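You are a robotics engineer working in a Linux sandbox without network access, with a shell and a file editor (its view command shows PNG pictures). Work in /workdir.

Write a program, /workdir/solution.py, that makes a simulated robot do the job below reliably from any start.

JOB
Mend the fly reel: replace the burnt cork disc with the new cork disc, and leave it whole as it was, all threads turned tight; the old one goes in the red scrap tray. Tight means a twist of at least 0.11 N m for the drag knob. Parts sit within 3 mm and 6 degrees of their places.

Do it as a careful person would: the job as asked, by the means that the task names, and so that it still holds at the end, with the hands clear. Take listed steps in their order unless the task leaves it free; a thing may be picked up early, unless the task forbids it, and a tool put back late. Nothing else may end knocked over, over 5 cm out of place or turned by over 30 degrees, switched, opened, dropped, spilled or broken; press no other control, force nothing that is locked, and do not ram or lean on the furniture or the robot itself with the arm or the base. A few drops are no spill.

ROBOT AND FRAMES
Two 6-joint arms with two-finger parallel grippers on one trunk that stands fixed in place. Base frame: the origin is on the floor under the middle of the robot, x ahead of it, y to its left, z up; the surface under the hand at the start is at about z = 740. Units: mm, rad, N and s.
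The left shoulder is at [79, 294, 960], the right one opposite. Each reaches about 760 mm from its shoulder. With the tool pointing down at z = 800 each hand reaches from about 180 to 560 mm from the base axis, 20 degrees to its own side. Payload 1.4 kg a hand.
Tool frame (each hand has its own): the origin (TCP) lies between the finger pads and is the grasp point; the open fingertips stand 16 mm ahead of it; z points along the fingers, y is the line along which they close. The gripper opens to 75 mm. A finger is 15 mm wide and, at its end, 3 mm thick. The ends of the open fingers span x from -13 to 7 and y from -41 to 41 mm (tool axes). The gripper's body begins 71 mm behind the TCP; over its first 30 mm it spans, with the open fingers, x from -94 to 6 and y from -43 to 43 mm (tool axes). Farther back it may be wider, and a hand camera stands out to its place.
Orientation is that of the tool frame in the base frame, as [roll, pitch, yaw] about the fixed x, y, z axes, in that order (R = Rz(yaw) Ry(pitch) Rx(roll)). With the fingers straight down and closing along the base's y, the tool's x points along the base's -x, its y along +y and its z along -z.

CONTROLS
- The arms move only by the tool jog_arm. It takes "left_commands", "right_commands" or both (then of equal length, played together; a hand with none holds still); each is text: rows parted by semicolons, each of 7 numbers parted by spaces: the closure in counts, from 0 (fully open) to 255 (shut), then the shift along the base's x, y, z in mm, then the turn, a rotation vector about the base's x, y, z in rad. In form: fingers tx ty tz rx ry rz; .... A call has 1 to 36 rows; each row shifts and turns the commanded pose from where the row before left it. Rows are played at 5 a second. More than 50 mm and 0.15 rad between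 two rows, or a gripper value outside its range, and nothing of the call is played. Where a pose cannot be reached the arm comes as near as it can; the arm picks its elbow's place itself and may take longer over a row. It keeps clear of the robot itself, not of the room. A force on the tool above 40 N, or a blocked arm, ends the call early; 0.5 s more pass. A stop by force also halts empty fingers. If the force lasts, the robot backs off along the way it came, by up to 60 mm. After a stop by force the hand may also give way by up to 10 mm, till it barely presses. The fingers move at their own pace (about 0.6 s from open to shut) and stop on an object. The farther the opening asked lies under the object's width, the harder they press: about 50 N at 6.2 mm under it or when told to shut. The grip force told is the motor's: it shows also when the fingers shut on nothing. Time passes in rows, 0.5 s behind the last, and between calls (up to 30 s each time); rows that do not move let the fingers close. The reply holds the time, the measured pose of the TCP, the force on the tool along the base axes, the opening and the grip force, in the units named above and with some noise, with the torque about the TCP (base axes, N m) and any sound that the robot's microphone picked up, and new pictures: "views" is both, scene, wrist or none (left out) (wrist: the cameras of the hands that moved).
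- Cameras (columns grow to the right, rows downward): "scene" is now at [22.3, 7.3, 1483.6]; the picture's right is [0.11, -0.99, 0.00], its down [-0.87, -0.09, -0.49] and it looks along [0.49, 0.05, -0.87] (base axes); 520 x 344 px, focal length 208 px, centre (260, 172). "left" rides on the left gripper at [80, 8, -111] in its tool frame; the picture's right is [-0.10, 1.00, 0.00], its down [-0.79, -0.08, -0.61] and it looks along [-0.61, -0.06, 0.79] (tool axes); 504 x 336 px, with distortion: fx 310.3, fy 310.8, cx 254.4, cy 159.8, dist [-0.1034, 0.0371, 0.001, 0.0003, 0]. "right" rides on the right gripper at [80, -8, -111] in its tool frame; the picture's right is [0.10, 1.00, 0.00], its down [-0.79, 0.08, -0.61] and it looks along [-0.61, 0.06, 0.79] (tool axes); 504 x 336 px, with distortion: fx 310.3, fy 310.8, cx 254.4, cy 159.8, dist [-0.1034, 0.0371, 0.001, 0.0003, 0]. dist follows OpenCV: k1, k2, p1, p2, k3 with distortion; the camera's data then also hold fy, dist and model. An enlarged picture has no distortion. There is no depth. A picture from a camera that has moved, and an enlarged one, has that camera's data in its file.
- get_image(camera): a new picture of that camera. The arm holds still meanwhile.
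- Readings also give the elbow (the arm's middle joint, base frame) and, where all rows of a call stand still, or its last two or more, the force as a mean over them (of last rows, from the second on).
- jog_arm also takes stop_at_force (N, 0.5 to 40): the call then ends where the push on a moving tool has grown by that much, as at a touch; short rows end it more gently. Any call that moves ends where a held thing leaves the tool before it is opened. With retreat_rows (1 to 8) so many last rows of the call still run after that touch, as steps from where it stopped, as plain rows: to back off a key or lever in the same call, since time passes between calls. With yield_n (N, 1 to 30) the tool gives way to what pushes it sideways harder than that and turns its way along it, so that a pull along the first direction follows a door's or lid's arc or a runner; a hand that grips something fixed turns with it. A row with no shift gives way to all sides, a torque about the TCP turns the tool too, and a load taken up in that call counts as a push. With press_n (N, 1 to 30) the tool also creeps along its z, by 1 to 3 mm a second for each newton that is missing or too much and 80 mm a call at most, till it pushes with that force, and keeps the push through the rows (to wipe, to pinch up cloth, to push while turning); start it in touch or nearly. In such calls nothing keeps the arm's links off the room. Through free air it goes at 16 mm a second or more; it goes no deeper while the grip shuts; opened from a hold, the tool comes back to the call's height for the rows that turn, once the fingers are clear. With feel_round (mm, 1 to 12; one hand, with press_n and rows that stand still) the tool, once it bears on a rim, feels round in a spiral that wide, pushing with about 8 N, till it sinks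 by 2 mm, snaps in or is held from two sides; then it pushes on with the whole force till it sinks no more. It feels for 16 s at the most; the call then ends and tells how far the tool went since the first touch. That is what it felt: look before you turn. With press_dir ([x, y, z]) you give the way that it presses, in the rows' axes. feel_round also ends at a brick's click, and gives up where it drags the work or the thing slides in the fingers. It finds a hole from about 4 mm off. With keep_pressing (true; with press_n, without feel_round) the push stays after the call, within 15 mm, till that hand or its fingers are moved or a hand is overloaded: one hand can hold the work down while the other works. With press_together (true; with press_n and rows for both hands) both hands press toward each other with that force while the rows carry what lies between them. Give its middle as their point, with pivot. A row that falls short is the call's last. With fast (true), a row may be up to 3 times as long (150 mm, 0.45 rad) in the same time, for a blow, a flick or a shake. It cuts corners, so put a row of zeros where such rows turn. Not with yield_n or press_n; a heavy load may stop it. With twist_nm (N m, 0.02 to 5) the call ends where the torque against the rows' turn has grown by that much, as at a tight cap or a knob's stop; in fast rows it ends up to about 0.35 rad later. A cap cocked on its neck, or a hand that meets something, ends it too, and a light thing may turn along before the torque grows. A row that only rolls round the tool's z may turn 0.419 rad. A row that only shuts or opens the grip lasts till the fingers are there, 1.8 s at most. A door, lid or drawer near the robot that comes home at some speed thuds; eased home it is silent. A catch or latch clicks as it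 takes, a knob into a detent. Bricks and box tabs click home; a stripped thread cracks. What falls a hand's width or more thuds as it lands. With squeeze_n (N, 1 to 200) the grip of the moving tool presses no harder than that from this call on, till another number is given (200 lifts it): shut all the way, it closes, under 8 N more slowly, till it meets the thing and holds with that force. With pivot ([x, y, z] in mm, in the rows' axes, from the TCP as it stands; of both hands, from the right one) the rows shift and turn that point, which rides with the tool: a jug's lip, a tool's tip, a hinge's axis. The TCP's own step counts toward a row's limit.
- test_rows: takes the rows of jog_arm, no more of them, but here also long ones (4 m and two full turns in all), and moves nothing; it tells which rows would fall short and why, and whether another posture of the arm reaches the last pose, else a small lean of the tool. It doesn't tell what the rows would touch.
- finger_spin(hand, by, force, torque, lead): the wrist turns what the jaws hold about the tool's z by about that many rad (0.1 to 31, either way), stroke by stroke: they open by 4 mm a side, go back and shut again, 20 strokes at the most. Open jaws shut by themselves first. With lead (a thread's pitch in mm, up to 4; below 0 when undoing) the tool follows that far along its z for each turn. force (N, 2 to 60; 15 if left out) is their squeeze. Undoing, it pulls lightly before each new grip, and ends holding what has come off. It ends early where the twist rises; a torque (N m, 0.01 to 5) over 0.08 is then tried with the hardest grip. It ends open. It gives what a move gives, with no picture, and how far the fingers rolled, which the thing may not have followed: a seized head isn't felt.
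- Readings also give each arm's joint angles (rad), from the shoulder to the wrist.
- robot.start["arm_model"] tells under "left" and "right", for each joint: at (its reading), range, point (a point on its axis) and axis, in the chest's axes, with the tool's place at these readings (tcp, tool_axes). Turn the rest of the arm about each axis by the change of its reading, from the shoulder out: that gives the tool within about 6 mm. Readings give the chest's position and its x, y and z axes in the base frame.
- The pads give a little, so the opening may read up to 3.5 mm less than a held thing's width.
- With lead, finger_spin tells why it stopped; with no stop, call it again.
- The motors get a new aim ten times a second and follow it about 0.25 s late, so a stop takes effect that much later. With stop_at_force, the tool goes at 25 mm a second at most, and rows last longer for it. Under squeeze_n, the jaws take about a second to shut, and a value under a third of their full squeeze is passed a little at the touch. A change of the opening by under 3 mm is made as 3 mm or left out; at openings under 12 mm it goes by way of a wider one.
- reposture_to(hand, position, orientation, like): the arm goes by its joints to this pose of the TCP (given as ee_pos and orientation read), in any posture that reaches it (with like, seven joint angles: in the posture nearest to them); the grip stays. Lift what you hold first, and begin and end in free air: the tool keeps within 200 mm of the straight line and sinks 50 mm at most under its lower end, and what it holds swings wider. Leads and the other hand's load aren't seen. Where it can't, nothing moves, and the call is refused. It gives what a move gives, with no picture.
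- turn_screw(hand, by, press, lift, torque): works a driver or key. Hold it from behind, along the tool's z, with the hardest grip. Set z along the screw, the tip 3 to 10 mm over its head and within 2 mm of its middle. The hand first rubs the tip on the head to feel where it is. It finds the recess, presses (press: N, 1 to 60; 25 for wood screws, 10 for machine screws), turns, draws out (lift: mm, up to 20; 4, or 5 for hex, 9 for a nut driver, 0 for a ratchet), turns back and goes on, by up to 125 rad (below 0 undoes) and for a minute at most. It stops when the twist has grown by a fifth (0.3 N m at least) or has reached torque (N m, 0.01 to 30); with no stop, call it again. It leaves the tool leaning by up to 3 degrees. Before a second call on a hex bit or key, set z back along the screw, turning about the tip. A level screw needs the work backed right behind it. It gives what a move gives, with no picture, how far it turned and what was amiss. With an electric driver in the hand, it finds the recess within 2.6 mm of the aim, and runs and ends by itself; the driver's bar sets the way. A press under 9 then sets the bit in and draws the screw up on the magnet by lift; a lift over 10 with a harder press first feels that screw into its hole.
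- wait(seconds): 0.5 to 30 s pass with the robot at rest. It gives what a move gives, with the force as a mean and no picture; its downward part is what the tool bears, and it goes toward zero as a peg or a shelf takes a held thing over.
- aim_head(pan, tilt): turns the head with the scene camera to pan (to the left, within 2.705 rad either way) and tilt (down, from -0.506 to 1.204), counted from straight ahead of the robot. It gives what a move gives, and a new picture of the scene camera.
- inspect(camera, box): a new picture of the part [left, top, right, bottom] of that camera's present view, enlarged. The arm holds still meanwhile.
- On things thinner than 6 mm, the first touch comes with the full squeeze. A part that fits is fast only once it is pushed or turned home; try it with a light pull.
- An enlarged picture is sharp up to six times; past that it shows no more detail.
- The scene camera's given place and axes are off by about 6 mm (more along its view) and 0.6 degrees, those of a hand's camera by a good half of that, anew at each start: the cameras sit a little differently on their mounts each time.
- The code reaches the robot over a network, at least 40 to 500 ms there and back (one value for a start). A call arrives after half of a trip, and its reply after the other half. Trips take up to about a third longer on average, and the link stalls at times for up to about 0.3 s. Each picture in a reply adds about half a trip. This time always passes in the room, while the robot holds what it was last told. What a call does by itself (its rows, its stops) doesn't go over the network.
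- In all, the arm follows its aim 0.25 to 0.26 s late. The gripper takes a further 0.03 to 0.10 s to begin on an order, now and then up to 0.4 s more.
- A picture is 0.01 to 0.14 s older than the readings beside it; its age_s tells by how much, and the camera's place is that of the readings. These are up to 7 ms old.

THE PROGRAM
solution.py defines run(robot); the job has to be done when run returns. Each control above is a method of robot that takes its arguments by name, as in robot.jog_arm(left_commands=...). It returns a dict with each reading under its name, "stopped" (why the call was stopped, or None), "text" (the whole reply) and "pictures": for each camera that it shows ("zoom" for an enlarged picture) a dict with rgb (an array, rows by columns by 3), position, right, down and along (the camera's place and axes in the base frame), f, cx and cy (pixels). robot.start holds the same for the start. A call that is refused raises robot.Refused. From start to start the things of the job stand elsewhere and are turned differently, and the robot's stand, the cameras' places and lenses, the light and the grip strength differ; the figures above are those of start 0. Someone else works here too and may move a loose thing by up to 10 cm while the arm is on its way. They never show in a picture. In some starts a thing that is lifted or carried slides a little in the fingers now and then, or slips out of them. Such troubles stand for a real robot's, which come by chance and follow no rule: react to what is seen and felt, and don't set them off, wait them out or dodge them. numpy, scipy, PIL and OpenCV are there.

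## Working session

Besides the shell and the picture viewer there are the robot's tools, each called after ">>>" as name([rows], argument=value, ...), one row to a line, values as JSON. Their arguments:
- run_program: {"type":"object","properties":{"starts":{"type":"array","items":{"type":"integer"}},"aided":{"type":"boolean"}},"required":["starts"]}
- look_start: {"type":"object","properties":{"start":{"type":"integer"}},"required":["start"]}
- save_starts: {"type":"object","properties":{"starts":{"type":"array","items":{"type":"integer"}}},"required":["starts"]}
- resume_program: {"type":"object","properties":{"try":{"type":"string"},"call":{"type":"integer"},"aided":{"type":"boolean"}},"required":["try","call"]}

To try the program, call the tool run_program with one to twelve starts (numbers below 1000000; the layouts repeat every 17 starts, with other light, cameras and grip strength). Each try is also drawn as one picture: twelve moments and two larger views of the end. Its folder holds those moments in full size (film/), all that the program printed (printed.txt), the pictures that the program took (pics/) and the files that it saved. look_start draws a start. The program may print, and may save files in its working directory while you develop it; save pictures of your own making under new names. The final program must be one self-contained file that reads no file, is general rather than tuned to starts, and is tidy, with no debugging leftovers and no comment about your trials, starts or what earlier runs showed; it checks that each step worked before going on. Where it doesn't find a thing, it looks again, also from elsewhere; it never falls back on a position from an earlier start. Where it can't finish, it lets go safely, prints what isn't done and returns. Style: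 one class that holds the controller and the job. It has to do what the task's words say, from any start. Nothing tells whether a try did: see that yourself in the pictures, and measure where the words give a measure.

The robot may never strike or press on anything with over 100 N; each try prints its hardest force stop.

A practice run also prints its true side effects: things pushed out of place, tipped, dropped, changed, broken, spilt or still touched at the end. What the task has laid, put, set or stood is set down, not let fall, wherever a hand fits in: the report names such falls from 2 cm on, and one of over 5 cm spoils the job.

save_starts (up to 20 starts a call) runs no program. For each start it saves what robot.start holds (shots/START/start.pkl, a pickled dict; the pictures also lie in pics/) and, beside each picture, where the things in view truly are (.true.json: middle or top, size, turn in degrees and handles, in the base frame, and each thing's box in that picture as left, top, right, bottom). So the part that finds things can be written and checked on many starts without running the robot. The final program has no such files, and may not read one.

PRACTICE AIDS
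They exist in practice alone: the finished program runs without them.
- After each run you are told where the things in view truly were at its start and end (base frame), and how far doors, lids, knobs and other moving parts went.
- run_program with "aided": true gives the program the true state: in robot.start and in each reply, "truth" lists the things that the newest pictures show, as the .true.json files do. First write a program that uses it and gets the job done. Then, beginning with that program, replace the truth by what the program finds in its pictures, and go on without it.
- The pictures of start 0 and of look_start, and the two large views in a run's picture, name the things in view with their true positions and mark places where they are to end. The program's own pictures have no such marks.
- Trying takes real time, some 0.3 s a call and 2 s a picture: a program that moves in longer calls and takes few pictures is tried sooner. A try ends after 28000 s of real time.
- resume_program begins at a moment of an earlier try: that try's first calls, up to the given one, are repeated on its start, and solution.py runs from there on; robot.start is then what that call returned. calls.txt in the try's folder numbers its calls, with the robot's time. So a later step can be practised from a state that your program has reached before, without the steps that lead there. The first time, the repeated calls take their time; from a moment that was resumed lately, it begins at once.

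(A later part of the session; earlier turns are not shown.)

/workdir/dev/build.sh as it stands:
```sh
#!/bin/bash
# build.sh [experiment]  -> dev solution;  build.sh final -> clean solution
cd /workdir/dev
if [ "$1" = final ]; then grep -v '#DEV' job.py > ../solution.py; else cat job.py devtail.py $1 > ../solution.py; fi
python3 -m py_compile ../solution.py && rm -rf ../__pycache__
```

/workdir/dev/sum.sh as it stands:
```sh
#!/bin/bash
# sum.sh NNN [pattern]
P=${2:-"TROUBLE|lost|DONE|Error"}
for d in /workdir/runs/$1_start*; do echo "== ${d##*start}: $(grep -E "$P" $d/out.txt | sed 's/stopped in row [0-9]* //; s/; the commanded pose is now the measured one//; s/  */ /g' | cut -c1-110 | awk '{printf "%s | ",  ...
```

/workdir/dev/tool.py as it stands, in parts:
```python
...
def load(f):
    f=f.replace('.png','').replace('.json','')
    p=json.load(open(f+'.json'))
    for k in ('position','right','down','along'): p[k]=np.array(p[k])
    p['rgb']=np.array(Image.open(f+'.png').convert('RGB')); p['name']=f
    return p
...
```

```bash
cd /workdir; cat dev/t1.py; ls runs/019_start*/ | head -30
```

```text
"""offline test of the askew search on run 020"""
from replay import *
import multiprocessing as mp,time,re
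KEY={'knob':'drag knob','spool':'reel spool','plate':'ratchet plate','burnt cork':'burnt cork disc'}
def whole(name):
    shape=PARTS[name]['shape']; solids=[s for s in shape['solids'] if s[:2]==(0,0)]
    if name=='knob': return dict(rings=[(0,0,9.14,18),(0,0,13.3,18),(0,0,13.3,6),(0,0,10,0),(0,0,3.2,0)],flanks=[(13.7,6,18),(10,0,6)],solids=solids)
    if name=='spool': return dict(rings=[(0,0,46,27),(0,0,17,38.3),(0,0,46,0)],solids=shape['solids'])
    return shape
def askew(c,views,name,place):
    shape=whole(name); mid=PARTS[name]['grip']-12
    trials=[]
    for tilt in (0,15,30,45)+((60,75,90,180) if name=='knob' else ()):
        for way in np.arange(0,2*np.pi,0.35/max(np.sin(np.radians(tilt)),0.01)):
            F=pose(turn(np.radians(tilt)*np.array([np.cos(way),np.sin(way),0])),place)@upright((0,0,-mid))
            F,_=max((c.search(views[:1],shape,shifted(F,UP*l),105) for l in (12,32,52)),key=lambda t:t[1])
            sight=(F[:3,3]-views[0]['camera'][:3,3]); sight/=-sight[2]
            shifts=np.outer(np.arange(-24,25,2.),sight)
            v=sum(c.votes(w,shape,F,shifts) for w in views)
            trials.append((v.max(),shifted(F,shifts[v.argmax()])))
    trials.sort(key=lambda t:-t[0])
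    fits=[c.refine(views,shape,F,(5,5,5,.2,.2,.2),visible=.5) for _,F in trials[:10]]
    return sorted(fits,key=lambda f:-f[1])
def one(a):
    r,n,name=a; c=open_run(r); ns=[e[0] for e in c.log[:n+1] if e[1]=='inspect'][-4:]
    V=[get(c,k) for k in ns]; T=lambda k:[t for e in c.log[:n+1] for t in e[3].get('truth') or [] if t['name']==k][-1]
    t=T(KEY[name]); f=T('reel frame'); ax=np.array(f['centre'][:2])-6*np.array([-np.sin(np.radians(f['yaw'])),np.cos(np.radians(f['yaw']))])
    t0=time.time(); fits=askew(c,[V[3],V[1],V[2]],name,c.places[name][:3,3]); F,q=fits[0]
    cen=carry(F,UP*t['size'][2]/2); want=np.array(t['centre'])+np.r_[c.places['reel'][:2,3]-ax,0]
    other=[g[1] for g in fits if norm(carry(g[0],UP*t['size'][2]/2)-cen)>8 or g[0][:3,2]@F[:3,2]<.9]
    return f"{r[9:]:>2} {name:10} q {q:.2f} next {max(other+[0]):.2f} tilt {np.degrees(np.arccos(F[2,2])):.0f} true {t['tilt']} err {(cen-want).round()} {time.time()-t0:.0f}s"
if __name__=='__main__':
    A=[(os.path.basename(d),int(m[1]),m[2]) for d in glob.glob('../runs/020_*') for l in open(d+'/out.txt') if (m:=re.match(r'(\d+) DROP (.*?) r ',l))]
    A=sorted([a for a in A if len(sys.argv)<2 or a[2] in sys.argv[1:]],key=lambda a:(a[2],int(a[0][9:])))
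    with mp.Pool(2) as p: print('\n'.join(p.map(one,A,1)))
runs/019_start13/:
calls.txt
film
film.png
log.pkl
out.txt
pics
printed.txt
solution.py

runs/019_start15/:
calls.txt
film
film.png
log.pkl
out.txt
pics
printed.txt
solution.py

runs/019_start31/:
calls.txt
film
film.png
log.pkl
out.txt
pics
printed.txt
solution.py
```

```bash
cd /workdir && cp dev/job.py dev/job_v3.py && dev/build.sh && df -h /workdir | tail -1 && du -sh runs
```

```text
/dev/vda        252G  3.6G   78G   5% /
2.3G	runs
```

>>> run_program(starts=[68,69,70,71,72,73,74,75,76,77,78,79], aided=true)

```text
start 68: the program ran to its end; ended at 1351 s after 657 calls; force stops 0; side effects: none; picture: runs/022_start68/film.png
truly, at the start (base frame, mm): reel frame middle [383.0, 2.0, 769.0], turned -111.0 degrees; new cork disc middle [434.0, 373.0, 760.0], turned -114.0 degrees; reel spool middle [378.0, 4.0, 771.0], turned -111.0 degrees; drag knob middle [378.0, 4.0, 797.0], turned -111.0 degrees; red scrap tray top [499.0, -157.0, 744.0], turned 96.0 degrees; reel service board middle [474.0, 309.0, 750.0], turned -114.0 degrees; scrap tray middle [499.0, -157.0, 751.0], turned -84.0 degrees; leaflet middle [713.0, 116.0, 873.0], turned -90.0 degrees
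truly, at the end (base frame, mm): reel frame middle [377.0, 1.0, 769.0], turned -120.0 degrees; new cork disc middle [372.0, 4.0, 756.0], turned 179.0 degrees; reel spool middle [372.0, 4.0, 771.0], turned -120.0 degrees; drag knob middle [372.0, 4.0, 797.0], turned -160.0 degrees; burnt cork disc middle [499.0, -154.0, 748.0], turned -135.0 degrees; red scrap tray top [497.0, -153.0, 744.0], turned 95.0 degrees; reel service board middle [473.0, 309.0, 750.0], turned -114.0 degrees

start 69: the program ran to its end; ended at 1229 s after 641 calls; force stops 0; side effects: none; picture: runs/022_start69/film.png
truly, at the start (base frame, mm): reel frame middle [327.0, 177.0, 769.0], turned -128.0 degrees; new cork disc middle [363.0, 417.0, 760.0], turned -84.0 degrees; reel spool middle [323.0, 180.0, 771.0], turned -128.0 degrees; drag knob middle [323.0, 180.0, 797.0], turned -128.0 degrees; red scrap tray top [418.0, -146.0, 744.0], turned 107.0 degrees; reel service board middle [429.0, 382.0, 750.0], turned -84.0 degrees; scrap tray middle [418.0, -146.0, 751.0], turned -73.0 degrees; leaflet middle [667.0, 137.0, 873.0], turned -88.0 degrees
truly, at the end (base frame, mm): reel frame middle [329.0, 184.0, 769.0], turned -147.0 degrees; new cork disc middle [326.0, 189.0, 756.0], turned -151.0 degrees; reel spool middle [326.0, 189.0, 771.0], turned -148.0 degrees; drag knob middle [326.0, 189.0, 797.0], turned -163.0 degrees; burnt cork disc middle [414.0, -150.0, 748.0], turned -154.0 degrees; red scrap tray top [418.0, -146.0, 744.0], turned 107.0 degrees; reel service board middle [429.0, 382.0, 750.0], turned -84.0 degrees

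start 70: the program ran to its end; ended at 1100 s after 703 calls; force stops 0; side effects: none; picture: runs/022_start70/film.png
truly, at the start (base frame, mm): reel frame middle [319.0, 22.0, 769.0], turned -101.0 degrees; new cork disc middle [274.0, 244.0, 760.0], turned -59.0 degrees; reel spool middle [314.0, 23.0, 771.0], turned -101.0 degrees; drag knob middle [314.0, 23.0, 797.0], turned -101.0 degrees; red scrap tray top [405.0, -223.0, 744.0], turned 77.0 degrees; scrap tray middle [405.0, -223.0, 751.0], turned -103.0 degrees; reel service board middle [349.0, 240.0, 750.0], turned -59.0 degrees; leaflet middle [593.0, 2.0, 873.0], turned -89.0 degrees
truly, at the end (base frame, mm): reel frame middle [317.0, 24.0, 769.0], turned -101.0 degrees; new cork disc middle [310.0, 26.0, 756.0], turned -92.0 degrees; ratchet plate middle [311.0, 26.0, 766.0], turned -102.0 degrees; reel spool middle [207.0, -41.0, 762.0], turned -101.0 degrees; drag knob middle [250.0, 110.0, 749.0], turned -90.0 degrees; burnt cork disc middle [406.0, -226.0, 748.0], turned -141.0 degrees; red scrap tray top [406.0, -227.0, 744.0], turned 76.0 degrees; reel service board middle [349.0, 240.0, 750.0], turned -59.0 degrees; scrap tray middle [406.0, -227.0, 751.0], turned -104.0 degrees
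Stopped because the fingers have missed the spool. Not done: put on the spool; put on the knob; tighten the knob.

start 71: the program ran to its end; ended at 1304 s after 708 calls; force stops 0; side effects: none; picture: runs/022_start71/film.png
truly, at the start (base frame, mm): reel frame middle [331.0, -2.0, 769.0], turned -62.0 degrees; new cork disc middle [348.0, 362.0, 760.0], turned -104.0 degrees; reel spool middle [325.0, -4.0, 771.0], turned -62.0 degrees; drag knob middle [325.0, -4.0, 797.0], turned -62.0 degrees; red scrap tray top [464.0, -193.0, 744.0], turned 116.0 degrees; scrap tray middle [464.0, -193.0, 751.0], turned -64.0 degrees; reel service board middle [399.0, 306.0, 750.0], turned -104.0 degrees; leaflet middle [670.0, 26.0, 873.0], turned -95.0 degrees
truly, at the end (base frame, mm): reel frame middle [323.0, -6.0, 769.0], turned -80.0 degrees; new cork disc middle [317.0, -7.0, 756.0], turned 172.0 degrees; reel spool middle [317.0, -7.0, 771.0], turned -81.0 degrees; drag knob middle [317.0, -7.0, 797.0], turned -110.0 degrees; burnt cork disc middle [463.0, -197.0, 748.0], turned -90.0 degrees; red scrap tray top [464.0, -193.0, 744.0], turned 116.0 degrees; reel service board middle [399.0, 306.0, 750.0], turned -104.0 degrees

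start 72: the program ran to its end; ended at 1142 s after 603 calls; force stops 0; side effects: none; picture: runs/022_start72/film.png
truly, at the start (base frame, mm): reel frame middle [349.0, 56.0, 769.0], turned -122.0 degrees; new cork disc middle [354.0, 342.0, 760.0], turned -102.0 degrees; reel spool middle [344.0, 60.0, 771.0], turned -122.0 degrees; drag knob middle [344.0, 60.0, 797.0], turned -122.0 degrees; red scrap tray top [416.0, -191.0, 744.0], turned 117.0 degrees; reel service board middle [406.0, 288.0, 750.0], turned -102.0 degrees; scrap tray middle [416.0, -191.0, 751.0], turned -63.0 degrees; leaflet middle [662.0, 95.0, 873.0], turned -96.0 degrees
truly, at the end (base frame, mm): reel frame middle [347.0, 68.0, 769.0], turned -135.0 degrees; new cork disc middle [342.0, 73.0, 756.0], turned -165.0 degrees; reel spool middle [342.0, 73.0, 771.0], turned -136.0 degrees; drag knob middle [342.0, 73.0, 797.0], turned -168.0 degrees; burnt cork disc middle [415.0, -194.0, 748.0], turned -150.0 degrees; red scrap tray top [416.0, -191.0, 744.0], turned 117.0 degrees; reel service board middle [406.0, 288.0, 750.0], turned -102.0 degrees; scrap tray middle [416.0, -191.0, 751.0], turned -63.0 degrees

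start 73: the program ran to its end; ended at 1270 s after 684 calls; force stops 0; side effects: none; picture: runs/022_start73/film.png
truly, at the start (base frame, mm): reel frame middle [450.0, -130.0, 769.0], turned -60.0 degrees; new cork disc middle [386.0, 196.0, 760.0], turned -93.0 degrees; reel spool middle [445.0, -133.0, 771.0], turned -60.0 degrees; drag knob middle [445.0, -133.0, 797.0], turned -60.0 degrees; red scrap tray top [446.0, -297.0, 744.0], turned 87.0 degrees; reel service board middle [445.0, 151.0, 750.0], turned -93.0 degrees; scrap tray middle [446.0, -297.0, 751.0], turned -93.0 degrees; leaflet middle [706.0, 48.0, 873.0], turned -94.0 degrees
truly, at the end (base frame, mm): reel frame middle [444.0, -135.0, 769.0], turned -75.0 degrees; new cork disc middle [438.0, -136.0, 756.0], turned -131.0 degrees; reel spool middle [438.0, -136.0, 771.0], turned -75.0 degrees; drag knob middle [438.0, -136.0, 797.0], turned -108.0 degrees; burnt cork disc middle [447.0, -300.0, 748.0], turned -81.0 degrees; red scrap tray top [447.0, -297.0, 744.0], turned 87.0 degrees; scrap tray middle [447.0, -297.0, 751.0], turned -93.0 degrees

start 74: the program ran to its end; ended at 1376 s after 620 calls; force stops 0; side effects: none; picture: runs/022_start74/film.png
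truly, at the start (base frame, mm): reel frame middle [385.0, 24.0, 769.0], turned -97.0 degrees; new cork disc middle [318.0, 286.0, 760.0], turned -85.0 degrees; reel spool middle [379.0, 25.0, 771.0], turned -97.0 degrees; drag knob middle [379.0, 25.0, 797.0], turned -97.0 degrees; red scrap tray top [432.0, -200.0, 744.0], turned 88.0 degrees; reel service board middle [383.0, 249.0, 750.0], turned -85.0 degrees; scrap tray middle [432.0, -200.0, 751.0], turned -92.0 degrees; leaflet middle [619.0, -8.0, 873.0], turned -92.0 degrees
truly, at the end (base frame, mm): reel frame middle [384.0, 31.0, 769.0], turned -115.0 degrees; new cork disc middle [378.0, 34.0, 756.0], turned -143.0 degrees; reel spool middle [379.0, 34.0, 771.0], turned -116.0 degrees; drag knob middle [379.0, 34.0, 797.0], turned -141.0 degrees; burnt cork disc middle [435.0, -202.0, 748.0], turned -126.0 degrees; red scrap tray top [432.0, -201.0, 744.0], turned 88.0 degrees; reel service board middle [383.0, 249.0, 750.0], turned -85.0 degrees; scrap tray middle [432.0, -201.0, 751.0], turned -92.0 degrees

start 75: the program ran to its end; ended at 1458 s after 663 calls; force stops 0; side effects: none; picture: runs/022_start75/film.png
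truly, at the start (base frame, mm): reel frame middle [438.0, -51.0, 769.0], turned -82.0 degrees; new cork disc middle [406.0, 234.0, 760.0], turned -70.0 degrees; reel spool middle [432.0, -52.0, 771.0], turned -82.0 degrees; drag knob middle [432.0, -52.0, 797.0], turned -82.0 degrees; red scrap tray top [458.0, -217.0, 744.0], turned 98.0 degrees; reel service board middle [479.0, 216.0, 750.0], turned -70.0 degrees; scrap tray middle [458.0, -217.0, 751.0], turned -82.0 degrees
truly, at the end (base frame, mm): reel frame middle [433.0, -53.0, 769.0], turned -97.0 degrees; new cork disc middle [427.0, -52.0, 756.0], turned -120.0 degrees; reel spool middle [427.0, -52.0, 771.0], turned -97.0 degrees; drag knob middle [427.0, -52.0, 797.0], turned -137.0 degrees; burnt cork disc middle [456.0, -220.0, 748.0], turned -101.0 degrees; red scrap tray top [459.0, -219.0, 744.0], turned 99.0 degrees; reel service board middle [479.0, 216.0, 750.0], turned -69.0 degrees

start 76: the program ran to its end; ended at 1509 s after 683 calls; force stops 0; side effects: none; picture: runs/022_start76/film.png
truly, at the start (base frame, mm): reel frame middle [443.0, 84.0, 769.0], turned -125.0 degrees; new cork disc middle [421.0, 333.0, 760.0], turned -84.0 degrees; reel spool middle [438.0, 87.0, 771.0], turned -125.0 degrees; drag knob middle [438.0, 87.0, 797.0], turned -125.0 degrees; red scrap tray top [514.0, -220.0, 744.0], turned 94.0 degrees; reel service board middle [487.0, 297.0, 750.0], turned -84.0 degrees; scrap tray middle [514.0, -220.0, 751.0], turned -86.0 degrees
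truly, at the end (base frame, mm): reel frame middle [444.0, 87.0, 769.0], turned -134.0 degrees; new cork disc middle [440.0, 91.0, 756.0], turned -131.0 degrees; reel spool middle [440.0, 92.0, 771.0], turned -133.0 degrees; drag knob middle [440.0, 92.0, 797.0], turned -174.0 degrees; burnt cork disc middle [512.0, -226.0, 748.0], turned -168.0 degrees; red scrap tray top [514.0, -224.0, 744.0], turned 94.0 degrees; reel service board middle [487.0, 296.0, 750.0], turned -84.0 degrees

start 77: the program ran to its end; ended at 1473 s after 631 calls; force stops 0; side effects: none; picture: runs/022_start77/film.png
truly, at the start (base frame, mm): reel frame middle [321.0, 7.0, 769.0], turned -74.0 degrees; new cork disc middle [358.0, 289.0, 760.0], turned -79.0 degrees; reel spool middle [315.0, 6.0, 771.0], turned -74.0 degrees; drag knob middle [315.0, 6.0, 797.0], turned -74.0 degrees; red scrap tray top [413.0, -186.0, 744.0], turned 115.0 degrees; scrap tray middle [413.0, -186.0, 751.0], turned -65.0 degrees; reel service board middle [427.0, 260.0, 750.0], turned -79.0 degrees; leaflet middle [666.0, 14.0, 873.0], turned -88.0 degrees
truly, at the end (base frame, mm): reel frame middle [322.0, 8.0, 769.0], turned -86.0 degrees; new cork disc middle [316.0, 8.0, 756.0], turned -139.0 degrees; reel spool middle [317.0, 8.0, 771.0], turned -87.0 degrees; drag knob middle [316.0, 7.0, 797.0], turned -127.0 degrees; burnt cork disc middle [413.0, -188.0, 748.0], turned -106.0 degrees; red scrap tray top [413.0, -186.0, 744.0], turned 115.0 degrees; reel service board middle [427.0, 259.0, 750.0], turned -79.0 degrees; scrap tray middle [413.0, -186.0, 751.0], turned -65.0 degrees

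start 78: the program ran to its end; ended at 1488 s after 685 calls; force stops 0; side effects: none; picture: runs/022_start78/film.png
truly, at the start (base frame, mm): reel frame middle [459.0, -54.0, 769.0], turned -109.0 degrees; new cork disc middle [361.0, 289.0, 760.0], turned -99.0 degrees; reel spool middle [453.0, -52.0, 771.0], turned -109.0 degrees; drag knob middle [453.0, -52.0, 797.0], turned -109.0 degrees; red scrap tray top [474.0, -254.0, 744.0], turned 117.0 degrees; reel service board middle [416.0, 238.0, 750.0], turned -99.0 degrees; scrap tray middle [474.0, -254.0, 751.0], turned -63.0 degrees; leaflet middle [661.0, -50.0, 873.0], turned -90.0 degrees
truly, at the end (base frame, mm): reel frame middle [452.0, -56.0, 769.0], turned -120.0 degrees; new cork disc middle [446.0, -53.0, 756.0], turned -127.0 degrees; reel spool middle [447.0, -53.0, 771.0], turned -121.0 degrees; drag knob middle [446.0, -52.0, 797.0], turned -156.0 degrees; burnt cork disc middle [475.0, -260.0, 748.0], turned -132.0 degrees; red scrap tray top [475.0, -258.0, 744.0], turned 117.0 degrees; reel service board middle [416.0, 238.0, 750.0], turned -99.0 degrees; scrap tray middle [475.0, -258.0, 751.0], turned -63.0 degrees

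start 79: the program ran to its end; ended at 1546 s after 864 calls; force stops 0; side effects: none; picture: runs/022_start79/film.png
truly, at the start (base frame, mm): reel frame middle [343.0, -14.0, 769.0], turned -115.0 degrees; new cork disc middle [355.0, 232.0, 760.0], turned -92.0 degrees; reel spool middle [338.0, -11.0, 771.0], turned -115.0 degrees; drag knob middle [338.0, -11.0, 797.0], turned -115.0 degrees; red scrap tray top [453.0, -364.0, 744.0], turned 59.0 degrees; reel service board middle [415.0, 187.0, 750.0], turned -92.0 degrees; scrap tray middle [453.0, -364.0, 751.0], turned -121.0 degrees; leaflet middle [671.0, -43.0, 873.0], turned -83.0 degrees
truly, at the end (base frame, mm): reel frame middle [352.0, 1.0, 769.0], turned -119.0 degrees; new cork disc middle [346.0, 5.0, 756.0], turned -134.0 degrees; ratchet plate middle [347.0, 5.0, 766.0], turned -120.0 degrees; reel spool middle [356.0, -140.0, 762.0], turned -117.0 degrees; drag knob middle [264.0, -112.0, 749.0], turned -115.0 degrees; burnt cork disc middle [454.0, -367.0, 748.0], turned -169.0 degrees; red scrap tray top [453.0, -364.0, 744.0], turned 59.0 degrees; scrap tray middle [453.0, -364.0, 751.0], turned -121.0 degrees; reel service board middle [415.0, 187.0, 750.0], turned -92.0 degrees
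Stopped because the spool does not slide down the spindle. Not done: put on the spool; put on the knob; tighten the knob.
```

```bash
cd /workdir && dev/sum.sh 022; grep -n -A60 "PICK spool" runs/022_start70/out.txt | tail -90 | cut -c1-230 | head -100
```

```text
== 68: 654 DONE | 
== 69: 638 DONE | 
== 70: 442 TROUBLE the fingers have missed the spool | 496 TROUBLE the fingers have missed the spool | 550 TROUBLE the fingers have missed the spool | 592 TROUBLE the fingers have missed the spool | 646 TROUBLE the fingers have missed the spool | 700 TROUBLE the fingers have missed the spool | 
== 71: 250 TROUBLE the spool has slipped out of the fingers | 252 lost spool [320.05 -11.15 740. ] [321.04 -9.37 741.35] | 386 TROUBLE the plate is no longer where it was | 705 DONE | 
== 72: 600 DONE | 
== 73: 680 DONE | 
== 74: 617 DONE | 
== 75: 660 DONE | 
== 76: 680 DONE | 
== 77: 628 DONE | 
== 78: 681 DONE | 
== 79: 469 TROUBLE the spool does not slide down the spindle | 550 TROUBLE the spool does not slide down the spindle | 624 TROUBLE the spool does not slide down the spindle | 699 TROUBLE the spool does not slide down the spindle | 775 TROUBLE the spool does not slide down the spindle | 850 TROUBLE the spool does not slide down the spindle | 
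167-306 pressed t 625.8 [ 398.75 -225.58  758.56] [ 0.07  0.91 13.07] F [0.4, -0.5, 2.4] T [-0.07, -0.06, 0.03] gap 41.1 14.3
168-310   see burnt cork 0.95 [ 400.41 -227.94  742.53] [-0.03  0.01] -140.6 in tool [-4.64 -3.03 34.41]
169-310    truth [('burnt cork disc', [406.0, -226.0, 748.0], -141.0, 0)]
170-312 PICK new cork left
171-315   see new cork 0.93 [271.68 244.23 752.96] [-0. -0.] -0.0 in tool [ 3.06 -2.56 80.9 ]
172-317   see new cork 0.96 [271.08 243.98 753.64] [-0.03 -0.01] -0.0 in tool [ 1.44  0.07 37.04]
173-319   see new cork 0.93 [271.   244.14 753.69] [-0.04  0.  ] -0.0 in tool [ 0.37  0.43 17.32]
174-320 gripped t 649.3 [270.91 243.68 769.78] [  0.04   0.16 -14.94] F [1.4, 0.0, -0.4] T [-0.01, 0.02, 0.02] gap 40.3 15.0
175-323    truth [('reel frame', [317.0, 24.0, 769.0], -101.0, 0), ('new cork disc', [274.0, 243.0, 818.0], -59.0, 1)]
176-324   see held new cork 0.93 [271.25 243.82 811.49] [-0.32  0.35] -0.0 in tool [ 0.48 -0.   15.31]
177-324 PUT ON new cork
178-326   see reel 0.78 [308.07  23.85 740.55] [0.02 0.  ] -101.5 in tool [ 2.9  -2.6  87.08]
179-328   see reel 0.77 [308.45  24.22 740.63] [-0.01  0.02] -101.4 in tool [-1.12  0.56 85.56]
180-329   see held new cork 0.98 [307.42  24.32 810.94] [ 0.28 -0.11] -32.9 in tool [ 0.5  -0.02 15.26]
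181-330    down 66 [ 0.18 -0.84 66.85] [0.2, 0.1, 1.1]
182-331    down 62 [-0.26  0.09 60.16] [0.6, -0.3, -0.1]
183-332    down 57 [ 0.25 -0.36 59.26] [-0.6, 0.1, 0.1]
--
217:378 PICK spool right
218-381   see spool 0.13 [262.24 -74.75 738.78] [0.01 0.  ] -101.0 in tool [-9.95 25.04 95.18]
219-383   see spool 0.84 [205.95 -41.86 737.2 ] [0.02 0.01] -100.8 in tool [-51.41   3.81 151.19]
220-385   see spool 0.86 [205.45 -42.65 739.02] [0.02 0.05] -100.8 in tool [-38.67   3.07 133.96]
221-392   see spool 0.88 [205.49 -42.52 738.87] [0.05 0.04] -100.8 in tool [-38.5    3.01 134.16]
222-399   see spool 0.88 [205.46 -42.6  738.99] [0.05 0.04] -100.8 in tool [-38.23   2.94 134.19]
223-406   see spool 0.88 [205.53 -42.63 739.  ] [0.04 0.02] -100.8 in tool [-38.04   2.91 134.21]
224-413   see spool 0.87 [205.55 -42.64 738.92] [0.05 0.04] -100.9 in tool [-37.89   2.83 134.32]
225-420   see spool 0.86 [205.84 -42.55 738.78] [0.04 0.05] -100.9 in tool [-37.76   2.79 134.4 ]
226-427   see spool 0.87 [205.81 -42.55 738.87] [0.02 0.04] -100.9 in tool [-37.62   2.76 134.33]
227-434   see spool 0.88 [205.92 -42.53 738.86] [0.03 0.05] -100.9 in tool [-37.5    2.72 134.36]
228-441   see spool 0.88 [205.91 -42.61 738.86] [0.05 0.05] -100.9 in tool [-37.4    2.7  134.37]
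229-442 gripped t 817.0 [188.69 -75.97 873.6 ] [-0.08  0.18 60.28] F [-0.8, -0.4, -0.6] T [-0.03, 0.03, 0.02] gap 0.0 10.0
230-442 TROUBLE the fingers have missed the spool
231:444 PICK spool left
232-447   see spool 0.9 [204.31 -42.27 740.49] [0.08 0.03] -100.9 in tool [ 1.06 -3.06 94.27]
233-453   see spool 0.93 [204.45 -42.46 740.94] [0.1  0.08] -100.9 in tool [-1.21 -0.48 75.53]
234-459   see spool 0.92 [204.44 -42.41 740.89] [0.09 0.07] -100.9 in tool [-1.22 -0.38 75.47]
235-465   see spool 0.92 [204.51 -42.45 740.94] [0.11 0.07] -100.9 in tool [-1.2  -0.29 75.42]
236-471   see spool 0.91 [204.56 -42.39 740.9 ] [0.1  0.08] -100.9 in tool [-1.19 -0.21 75.35]
237-477   see spool 0.92 [204.63 -42.35 740.92] [0.09 0.08] -100.9 in tool [-1.26 -0.14 75.09]
238-483   see spool 0.91 [204.68 -42.4  740.99] [0.09 0.08] -100.9 in tool [-1.24 -0.08 75.02]
239-489   see spool 0.92 [204.72 -42.37 740.94] [0.08 0.08] -100.8 in tool [-1.25 -0.03 74.95]
240-495   see spool 0.93 [204.67 -42.4  740.99] [0.08 0.08] -100.9 in tool [-1.21  0.03 74.91]
241-496 gripped t 877.7 [204.47 -42.3  815.07] [  0.09   0.15 -67.02] F [0.4, -0.6, 0.8] T [0.02, 0.02, 0.0] gap 0.0 24.6
242-496 TROUBLE the fingers have missed the spool
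243:498 PICK spool left
244-501   see spool 0.88 [204.69 -42.38 741.02] [0.07 0.03] -100.8 in tool [-1.38 -0.2  92.36]
245-507   see spool 0.92 [204.81 -42.43 741.23] [0.08 0.07] -100.8 in tool [ 1.99  0.54 72.52]
246-513   see spool 0.91 [204.94 -42.4  741.27] [0.09 0.08] -100.7 in tool [ 2.09  0.57 72.4 ]
247-519   see spool 0.91 [204.88 -42.34 741.25] [0.08 0.09] -100.7 in tool [ 1.98  0.6  72.31]
248-525   see spool 0.94 [204.92 -42.35 741.32] [0.08 0.11] -100.8 in tool [ 1.92  0.61 72.22]
249-531   see spool 0.91 [204.95 -42.39 741.22] [0.09 0.1 ] -100.8 in tool [ 1.84  0.62 72.21]
250-537   see spool 0.92 [204.97 -42.4  741.22] [0.1  0.08] -100.7 in tool [ 1.79  0.65 72.2 ]
251-543   see spool 0.93 [204.91 -42.32 741.28] [0.08 0.1 ] -100.7 in tool [ 1.74  0.67 72.13]
252-549   see spool 0.92 [204.93 -42.31 741.24] [0.09 0.09] -100.7 in tool [ 1.72  0.68 72.06]
253-550 gripped t 933.7 [205.07 -44.19 813.36] [  0.18  -0.54 -66.62] F [-1.0, 0.1, 0.3] T [0.0, 0.01, -0.04] gap 0.0 12.2
254-550 TROUBLE the fingers have missed the spool
255:552 PICK spool left
256-555   see spool 0.89 [206.04 -42.27 741.11] [0.07 0.04] -100.6 in tool [-0.19  0.72 92.7 ]
257-561   see spool 0.92 [205.67 -41.91 741.26] [0.1  0.08] -100.6 in tool [ 2.31  0.25 70.4 ]
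258-567   see spool 0.91 [205.6  -41.93 741.29] [0.09 0.09] -100.6 in tool [ 2.14  0.12 70.23]
259-573   see spool 0.94 [205.54 -41.92 741.24] [0.09 0.09] -100.6 in tool [ 2.01  0.02 70.16]
260-579   see spool 0.9 [205.57 -41.99 741.28] [0.09 0.09] -100.6 in tool [ 1.92 -0.06 69.99]
261-585   see spool 0.91 [205.37 -42.25 741.39] [0.09 0.08] -100.7 in tool [ 1.62 -0.11 68.88]
262-591   see spool 0.93 [205.34 -42.37 741.48] [0.09 0.08] -100.7 in tool [ 1.47 -0.18 68.77]
263-592 gripped t 978.6 [205.65 -43.07 809.5 ] [ -0.1   -0.41 -66.74] F [0.3, -1.7, -0.4] T [0.02, 0.01, 0.01] gap 0.0 10.6
264-592 TROUBLE the fingers have missed the spool
265:594 PICK spool left
266-597   see spool 0.88 [205.16 -42.2  741.11] [0.06 0.03] -100.8 in tool [ 0.25 -0.77 93.01]
267-603   see spool 0.92 [205.21 -42.22 740.9 ] [0.1  0.09] -100.7 in tool [ 0.75 -0.15 70.97]
268-609   see spool 0.93 [205.18 -42.28 740.94] [0.09 0.08] -100.7 in tool [ 0.8  -0.16 70.93]
269-615   see spool 0.92 [205.15 -42.25 740.93] [0.08 0.09] -100.7 in tool [ 0.84 -0.18 70.83]
270-621   see spool 0.93 [205.12 -42.26 740.94] [0.1  0.09] -100.7 in tool [ 0.84 -0.2  70.83]
271-627   see spool 0.92 [205.09 -42.25 740.92] [0.11 0.1 ] -100.7 in tool [ 0.86 -0.22 70.75]
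272-633   see spool 0.91 [205.17 -42.31 740.96] [0.11 0.07] -100.7 in tool [ 0.9  -0.22 70.71]
273-639   see spool 0.93 [205.15 -42.33 740.89] [0.1  0.09] -100.7 in tool [ 0.89 -0.24 70.67]
274-645   see spool 0.93 [205.13 -42.31 740.92] [0.11 0.09] -100.7 in tool [ 0.91 -0.24 70.64]
275-646 gripped t 1036.1 [205.45 -42.69 811.2 ] [ -0.09  -0.01 -66.85] F [0.4, 0.5, -1.0] T [0.02, -0.03, 0.03] gap 0.0 10.4
276-646 TROUBLE the fingers have missed the spool
277:648 PICK spool left
278-651   see spool 0.9 [204.58 -42.1  741.18] [0.09 0.02] -100.8 in tool [-0.22 -0.44 92.06]
279-657   see spool 0.92 [204.76 -42.59 741.05] [0.06 0.1 ] -100.8 in tool [ 2.74 -0.1  73.39]
280-663   see spool 0.92 [204.74 -42.55 741.05] [0.08 0.08] -100.8 in tool [ 2.57 -0.05 73.26]
281-669   see spool 0.94 [204.8  -42.58 741.07] [0.09 0.1 ] -100.8 in tool [ 2.44 -0.   73.11]
282-675   see spool 0.92 [204.77 -42.6  741.09] [0.08 0.1 ] -100.8 in tool [ 2.31  0.05 72.96]
283-681   see spool 0.94 [204.83 -42.51 741.14] [0.08 0.07] -100.8 in tool [ 2.21  0.1  72.87]
284-687   see spool 0.93 [204.89 -42.52 741.15] [0.08 0.08] -100.8 in tool [ 2.13  0.14 72.75]
285-693   see spool 0.91 [204.84 -42.53 741.1 ] [0.08 0.08] -100.8 in tool [ 2.05  0.18 72.67]
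286-699   see spool 0.92 [204.68 -42.23 741.25] [0.07 0.07] -100.8 in tool [ 1.96  0.21 72.6 ]
287-700 gripped t 1090.8 [205.16 -43.48 812.77] [  0.06  -0.53 -66.74] F [-0.2, -0.6, -0.5] T [0.0, 0.01, 0.02] gap 0.0 10.3
288-700 TROUBLE the fingers have missed the spool
```

```bash
cd /workdir && python3 - <<'E'
import pickle,numpy as np
log,f=pickle.load(open('runs/022_start70/log.pkl','rb'))
for n in (384,386,387,448,449,450):
    e=log[n]; print(n,e[1],str(e[2])[:200]); print(e[3].get('text','')[:1200]); print()
E
grep -n -A75 "PICK spool" runs/022_start79/out.txt | tail -n +60 | cut -c1-200 | sed -n 1,5p; grep -n "free place\|LAY\|PICK\|PUT" runs/022_start79/out.txt runs/022_start70/out.txt | cut -c1-150 | head -60
```

```text
384 jog_arm {'right_commands': '96 2.21822 4.52787 -5.26361 -0.00021 -0.00015 0.00092;96 5.79873 11.83547 -13.77982 -0.00054 -0.00040 0.00242;96 7.15733 14.60693 -17.03502 -0.00065 -0.00052 0.00299;96 5.78203 11.
time_s: 761.8
left_ee_pos: [249.9, 499.9, 1005.3]
left_orientation: [3.128, 0.021, -2.393]
left_ft_force: [-0.4, -1.1, -0.6]
left_torque: [-0.01, -0.02, 0.01]
left_finger_gap: 28.3
left_gripper_force: 0.1
left_joint angles: [-0.796, 0.166, 0.0, 1.543, 1.412, 1.583, -0.047]
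left_elbow: [104.0, 345.0, 1220.0]
right_ee_pos: [184.1, -70.0, 875.2]
right_orientation: [3.107, 0.022, -2.098]
right_ft_force: [-1.0, -2.3, -0.6]
right_torque: [0.01, 0.01, 0.04]
right_finger_gap: 47.1
right_gripper_force: 0.1
right_joint angles: [1.052, 0.188, 0.0, 2.042, 0.887, 1.536, 0.009]
right_elbow: [94.1, -240.0, 1219.0]
right hand out of reach, approached as far as the arm can: row 2 (row 2: the arm would meet the robot's body; short by 4.0 mm and 0.0 rad)
right joints allow a turn about the tool's z of: [1.571, 0.0]
chest position: [-0.1, 0.0, 960.2]
chest axes: [[1.0, 0.0, 0.0], [0.0, 1.0, 0.0], [0.0, 0.0, 1.0]]
head pan, tilt: [-0.002, 1.1]

386 jog_arm {'right_commands': '96 2.48689 5.10501 -5.77526 0.00101 -0.00034 0.00187;96 5.99651 12.30863 -13.94115 0.00243 -0.00083 0.00452;96 5.98799 12.29013 -13.93885 0.00244 -0.00084 0.00453;96 2.47727 5.0842
time_s: 763.0
left_ee_pos: [249.9, 499.9, 1005.3]
left_orientation: [3.128, 0.021, -2.391]
left_ft_force: [-0.8, -0.8, -0.9]
left_torque: [-0.01, -0.02, 0.01]
left_finger_gap: 28.3
left_gripper_force: 0.0
left_joint angles: [-0.796, 0.166, 0.0, 1.543, 1.412, 1.583, -0.047]
left_elbow: [104.0, 345.0, 1220.0]
right_ee_pos: [184.2, -70.0, 875.3]
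right_orientation: [3.107, 0.022, -2.098]
right_ft_force: [-0.7, -1.1, -0.2]
right_torque: [-0.02, -0.01, 0.01]
right_finger_gap: 47.1
right_gripper_force: 0.0
right_joint angles: [1.052, 0.188, 0.0, 2.042, 0.887, 1.536, 0.009]
right_elbow: [94.1, -240.0, 1219.0]
right hand out of reach, approached as far as the arm can: row 1 (row 1: the arm would meet the robot's body; short by 8.0 mm and 0.0 rad)
right joints allow a turn about the tool's z of: [1.571, 0.0]
chest position: [-0.1, 0.0, 960.2]
chest axes: [[1.0, 0.0, 0.0], [0.0, 1.0, 0.0], [0.0, 0.0, 1.0]]
head pan, tilt: [-0.002, 1.1]

387 jog_arm {'right_commands': '96 0.51542 1.06238 -2.11930 0.00021 -0.00007 0.00039;96 1.48290 3.05668 -6.10315 0.00060 -0.00020 0.00111;96 2.26893 4.67736 -9.35255 0.00091 -0.00031 0.00170;96 2.77915 5.73003 -1
time_s: 764.1
left_ee_pos: [249.9, 499.9, 1005.3]
left_orientation: [3.128, 0.021, -2.391]
left_ft_force: [-0.3, -0.6, -0.5]
left_torque: [0.03, -0.05, 0.0]
left_finger_gap: 28.3
left_gripper_force: 0.1
left_joint angles: [-0.796, 0.166, 0.0, 1.543, 1.412, 1.583, -0.047]
left_elbow: [104.0, 345.0, 1220.0]
right_ee_pos: [184.2, -70.0, 875.3]
right_orientation: [3.107, 0.022, -2.098]
right_ft_force: [-1.0, -1.5, -0.3]
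right_torque: [-0.01, -0.01, 0.03]
right_finger_gap: 47.1
right_gripper_force: 0.0
right_joint angles: [1.052, 0.188, 0.0, 2.042, 0.887, 1.536, 0.009]
right_elbow: [94.1, -240.0, 1219.0]
right hand out of reach, approached as far as the arm can: row 2 (row 2: the arm would meet the robot's body; short by 7.0 mm and 0.0 rad)
right joints allow a turn about the tool's z of: [1.571, 0.0]
chest position: [-0.1, 0.0, 960.2]
chest axes: [[1.0, 0.0, 0.0], [0.0, 1.0, 0.0], [0.0, 0.0, 1.0]]
head pan, tilt: [-0.002, 1.1]

448 jog_arm {'left_commands': '96 -0.45715 -0.11059 -4.44212 0.00102 0.00031 -0.00073;96 -1.10526 -0.26413 -10.72664 0.00247 0.00075 -0.00176;96 -1.10740 -0.26028 -10.72955 0.00247 0.00074 -0.00176;96 -0.45943 -0
time_s: 833.5
left_ee_pos: [208.4, -47.6, 818.5]
left_orientation: [3.129, 0.009, 1.923]
left_ft_force: [0.5, 1.0, 0.3]
left_torque: [0.01, 0.01, 0.02]
left_finger_gap: 47.3
left_gripper_force: 0.1
left_joint angles: [1.178, 0.698, 0.0, 1.536, 0.901, 1.583, -0.04]
left_elbow: [133.0, 125.1, 1162.1]
left hand out of reach, approached as far as the arm can: row 3 (row 3: the arm would meet the robot's body; short by 7.0 mm and 0.0 rad)
right_ee_pos: [255.9, -505.2, 1002.4]
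right_orientation: [3.11, 0.036, 2.348]
right_ft_force: [-0.7, 1.7, -1.0]
right_torque: [0.0, 0.03, 0.02]
right_finger_gap: 12.0
right_gripper_force: 0.1
right_joint angles: [-0.824, 0.183, 0.0, 1.531, 1.391, 1.538, -0.03]
right_elbow: [106.0, -350.1, 1220.0]
left joints allow a turn about the tool's z of: [0.0, -2.094]
chest position: [-0.1, 0.0, 960.2]
chest axes: [[1.0, 0.0, 0.0], [0.0, 1.0, 0.0], [0.0, 0.0, 1.0]]
head pan, tilt: [-0.002, 1.1]

449 jog_arm {'left_commands': '96 -0.11909 0.03547 -2.79991 0.00095 0.00050 0.00050;96 -0.23856 0.07181 -5.60036 0.00191 0.00099 0.00100;96 -0.11953 0.03655 -2.80040 0.00096 0.00049 0.00050;96 0.00000 0.00000 0.0
time_s: 834.5
left_ee_pos: [208.2, -46.7, 818.0]
left_orientation: [3.129, 0.003, 1.923]
left_ft_force: [-0.3, 1.6, 0.5]
left_torque: [-0.03, 0.03, -0.01]
left_finger_gap: 47.3
left_gripper_force: 0.1
left_joint angles: [1.178, 0.7, 0.0, 1.536, 0.904, 1.583, -0.04]
left_elbow: [133.0, 125.1, 1162.1]
left hand out of reach, approached as far as the arm can: row 2 (row 2: the arm would meet the robot's body; short by 5.0 mm and 0.0 rad)
right_ee_pos: [255.9, -505.2, 1002.4]
right_orientation: [3.11, 0.036, 2.348]
right_ft_force: [-0.8, 1.7, -0.4]
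right_torque: [0.01, 0.01, -0.01]
right_finger_gap: 12.0
right_gripper_force: 0.1
right_joint angles: [-0.824, 0.183, 0.0, 1.531, 1.391, 1.538, -0.03]
right_elbow: [106.0, -350.1, 1220.0]
left joints allow a turn about the tool's z of: [0.0, -2.094]
chest position: [-0.1, 0.0, 960.2]
chest axes: [[1.0, 0.0, 0.0], [0.0, 1.0, 0.0], [0.0, 0.0, 1.0]]
head pan, tilt: [-0.002, 1.1]

450 jog_arm {'left_commands': '96 -0.05747 -0.13015 -2.08998 -0.00045 -0.00002 0.00050;96 -0.11515 -0.25985 -4.18032 -0.00090 -0.00005 0.00100;96 -0.05773 -0.12953 -2.09030 -0.00045 -0.00002 0.00050;96 0.00000 0.
time_s: 835.6
left_ee_pos: [208.1, -46.7, 818.0]
left_orientation: [3.129, 0.003, 1.923]
left_ft_force: [-0.4, 1.9, 1.2]
left_torque: [0.0, 0.01, 0.02]
left_finger_gap: 47.3
left_gripper_force: 0.0
left_joint angles: [1.178, 0.7, 0.0, 1.536, 0.904, 1.583, -0.04]
left_elbow: [133.0, 125.1, 1162.1]
left hand out of reach, approached as far as the arm can: row 2 (row 2: the arm would meet the robot's body; short by 4.0 mm and 0.0 rad)
right_ee_pos: [255.9, -505.3, 1002.4]
right_orientation: [3.11, 0.036, 2.348]
right_ft_force: [-0.5, 1.4, -0.8]
right_torque: [0.0, -0.03, 0.01]
right_finger_gap: 12.0
right_gripper_force: 0.0
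right_joint angles: [-0.824, 0.183, 0.0, 1.531, 1.391, 1.538, -0.03]
right_elbow: [106.0, -350.1, 1220.0]
left joints allow a turn about the tool's z of: [0.0, -2.094]
chest position: [-0.1, 0.0, 960.2]
chest axes: [[1.0, 0.0, 0.0], [0.0, 1.0, 0.0], [0.0, 0.0, 1.0]]
head pan, tilt: [-0.002, 1.1]

184-355   see held new cork 0.97 [333.83 -15.62 810.45] [ 0.01 -0.29] -36.5 in tool [-1.27 -0.05 16.48]
185-356    down 66 [-0.86  1.15 62.99] [1.6, -1.5, 0.1]
186-357    down 62 [-1.97 -0.04 61.6 ] [1.6, -0.8, -1.4]
187-358    down 57 [ 1.31 -0.17 60.81] [-1.4, 0.7, 0.2]
188-359    down 57 [ 1.11 -0.29 58.76] [-1.5, 1.1, 0.3]
runs/022_start79/out.txt:106:205    free place knob [ 260.  -112.5  740. ] 64.95023220023332
runs/022_start79/out.txt:107:205 PICK knob right
runs/022_start79/out.txt:116:229 LAY knob [ 260.  -112.5  740. ]
runs/022_start79/out.txt:124:240    free place spool [ 350. -150.  740.] 77.64892379704943
runs/022_start79/out.txt:125:240 PICK spool right
runs/022_start79/out.txt:132:255 LAY spool [ 350. -150.  740.]
runs/022_start79/out.txt:140:266    free place plate [237.5 -52.5 740. ] 45.0
runs/022_start79/out.txt:141:266 PICK plate right
runs/022_start79/out.txt:148:280 LAY plate [237.5 -52.5 740. ]
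runs/022_start79/out.txt:156:291 PICK burnt cork right
runs/022_start79/out.txt:165:314 LAY burnt cork [ 447.5 -367.5  744. ]
runs/022_start79/out.txt:173:327 PICK new cork left
runs/022_start79/out.txt:181:350 PUT ON new cork
runs/022_start79/out.txt:199:372 PICK plate right
runs/022_start79/out.txt:206:385 PUT ON plate
runs/022_start79/out.txt:222:404 PICK spool right
runs/022_start79/out.txt:230:422 PUT ON spool
runs/022_start79/out.txt:268:470    free place spool [ 350. -150.  740.] 78.38143314254528
runs/022_start79/out.txt:269:470 LAY spool [ 350. -150.  740.]
runs/022_start79/out.txt:277:481 PICK spool right
runs/022_start79/out.txt:285:501 PUT ON spool
runs/022_start79/out.txt:324:551    free place spool [ 350.  -147.5  740. ] 77.4481944357546
runs/022_start79/out.txt:325:551 LAY spool [ 350.  -147.5  740. ]
runs/022_start79/out.txt:333:562 PICK spool right
runs/022_start79/out.txt:340:578 PUT ON spool
runs/022_start79/out.txt:377:625    free place spool [ 352.5 -145.   740. ] 78.58145374535931
runs/022_start79/out.txt:378:625 LAY spool [ 352.5 -145.   740. ]
runs/022_start79/out.txt:386:636 PICK spool right
runs/022_start79/out.txt:393:650 PUT ON spool
runs/022_start79/out.txt:432:700    free place spool [ 352.5 -140.   740. ] 76.76333152148652
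runs/022_start79/out.txt:433:700 LAY spool [ 352.5 -140.   740. ]
runs/022_start79/out.txt:441:711 PICK spool right
runs/022_start79/out.txt:449:727 PUT ON spool
runs/022_start79/out.txt:487:776    free place spool [ 352.5 -140.   740. ] 77.39081923811517
runs/022_start79/out.txt:488:776 LAY spool [ 352.5 -140.   740. ]
runs/022_start79/out.txt:496:787 PICK spool right
runs/022_start79/out.txt:503:801 PUT ON spool
runs/022_start79/out.txt:543:851    free place spool [ 352.5 -140.   740. ] 77.39081923811517
runs/022_start79/out.txt:544:851 LAY spool [ 352.5 -140.   740. ]
runs/022_start70/out.txt:104:200    free place knob [247.5 110.  740. ] 45.453495025634766
runs/022_start70/out.txt:105:200 PICK knob left
runs/022_start70/out.txt:114:220 LAY knob [247.5 110.  740. ]
runs/022_start70/out.txt:122:231    free place spool [ 272.5 -100.   740. ] 67.49140256339955
runs/022_start70/out.txt:123:231 PICK spool left
runs/022_start70/out.txt:130:245 LAY spool [ 272.5 -100.   740. ]
runs/022_start70/out.txt:138:256    free place plate [387.5 110.  740. ] 45.445743560791016
runs/022_start70/out.txt:139:256 PICK plate left
runs/022_start70/out.txt:146:271 LAY plate [387.5 110.  740. ]
runs/022_start70/out.txt:154:284 PICK burnt cork right
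runs/022_start70/out.txt:162:299 LAY burnt cork [ 400. -225.  744.]
runs/022_start70/out.txt:170:312 PICK new cork left
runs/022_start70/out.txt:177:324 PUT ON new cork
runs/022_start70/out.txt:194:343 PICK plate left
runs/022_start70/out.txt:201:357 PUT ON plate
runs/022_start70/out.txt:217:378 PICK spool right
runs/022_start70/out.txt:231:444 PICK spool left
runs/022_start70/out.txt:243:498 PICK spool left
runs/022_start70/out.txt:255:552 PICK spool left
runs/022_start70/out.txt:265:594 PICK spool left
runs/022_start70/out.txt:277:648 PICK spool left
```

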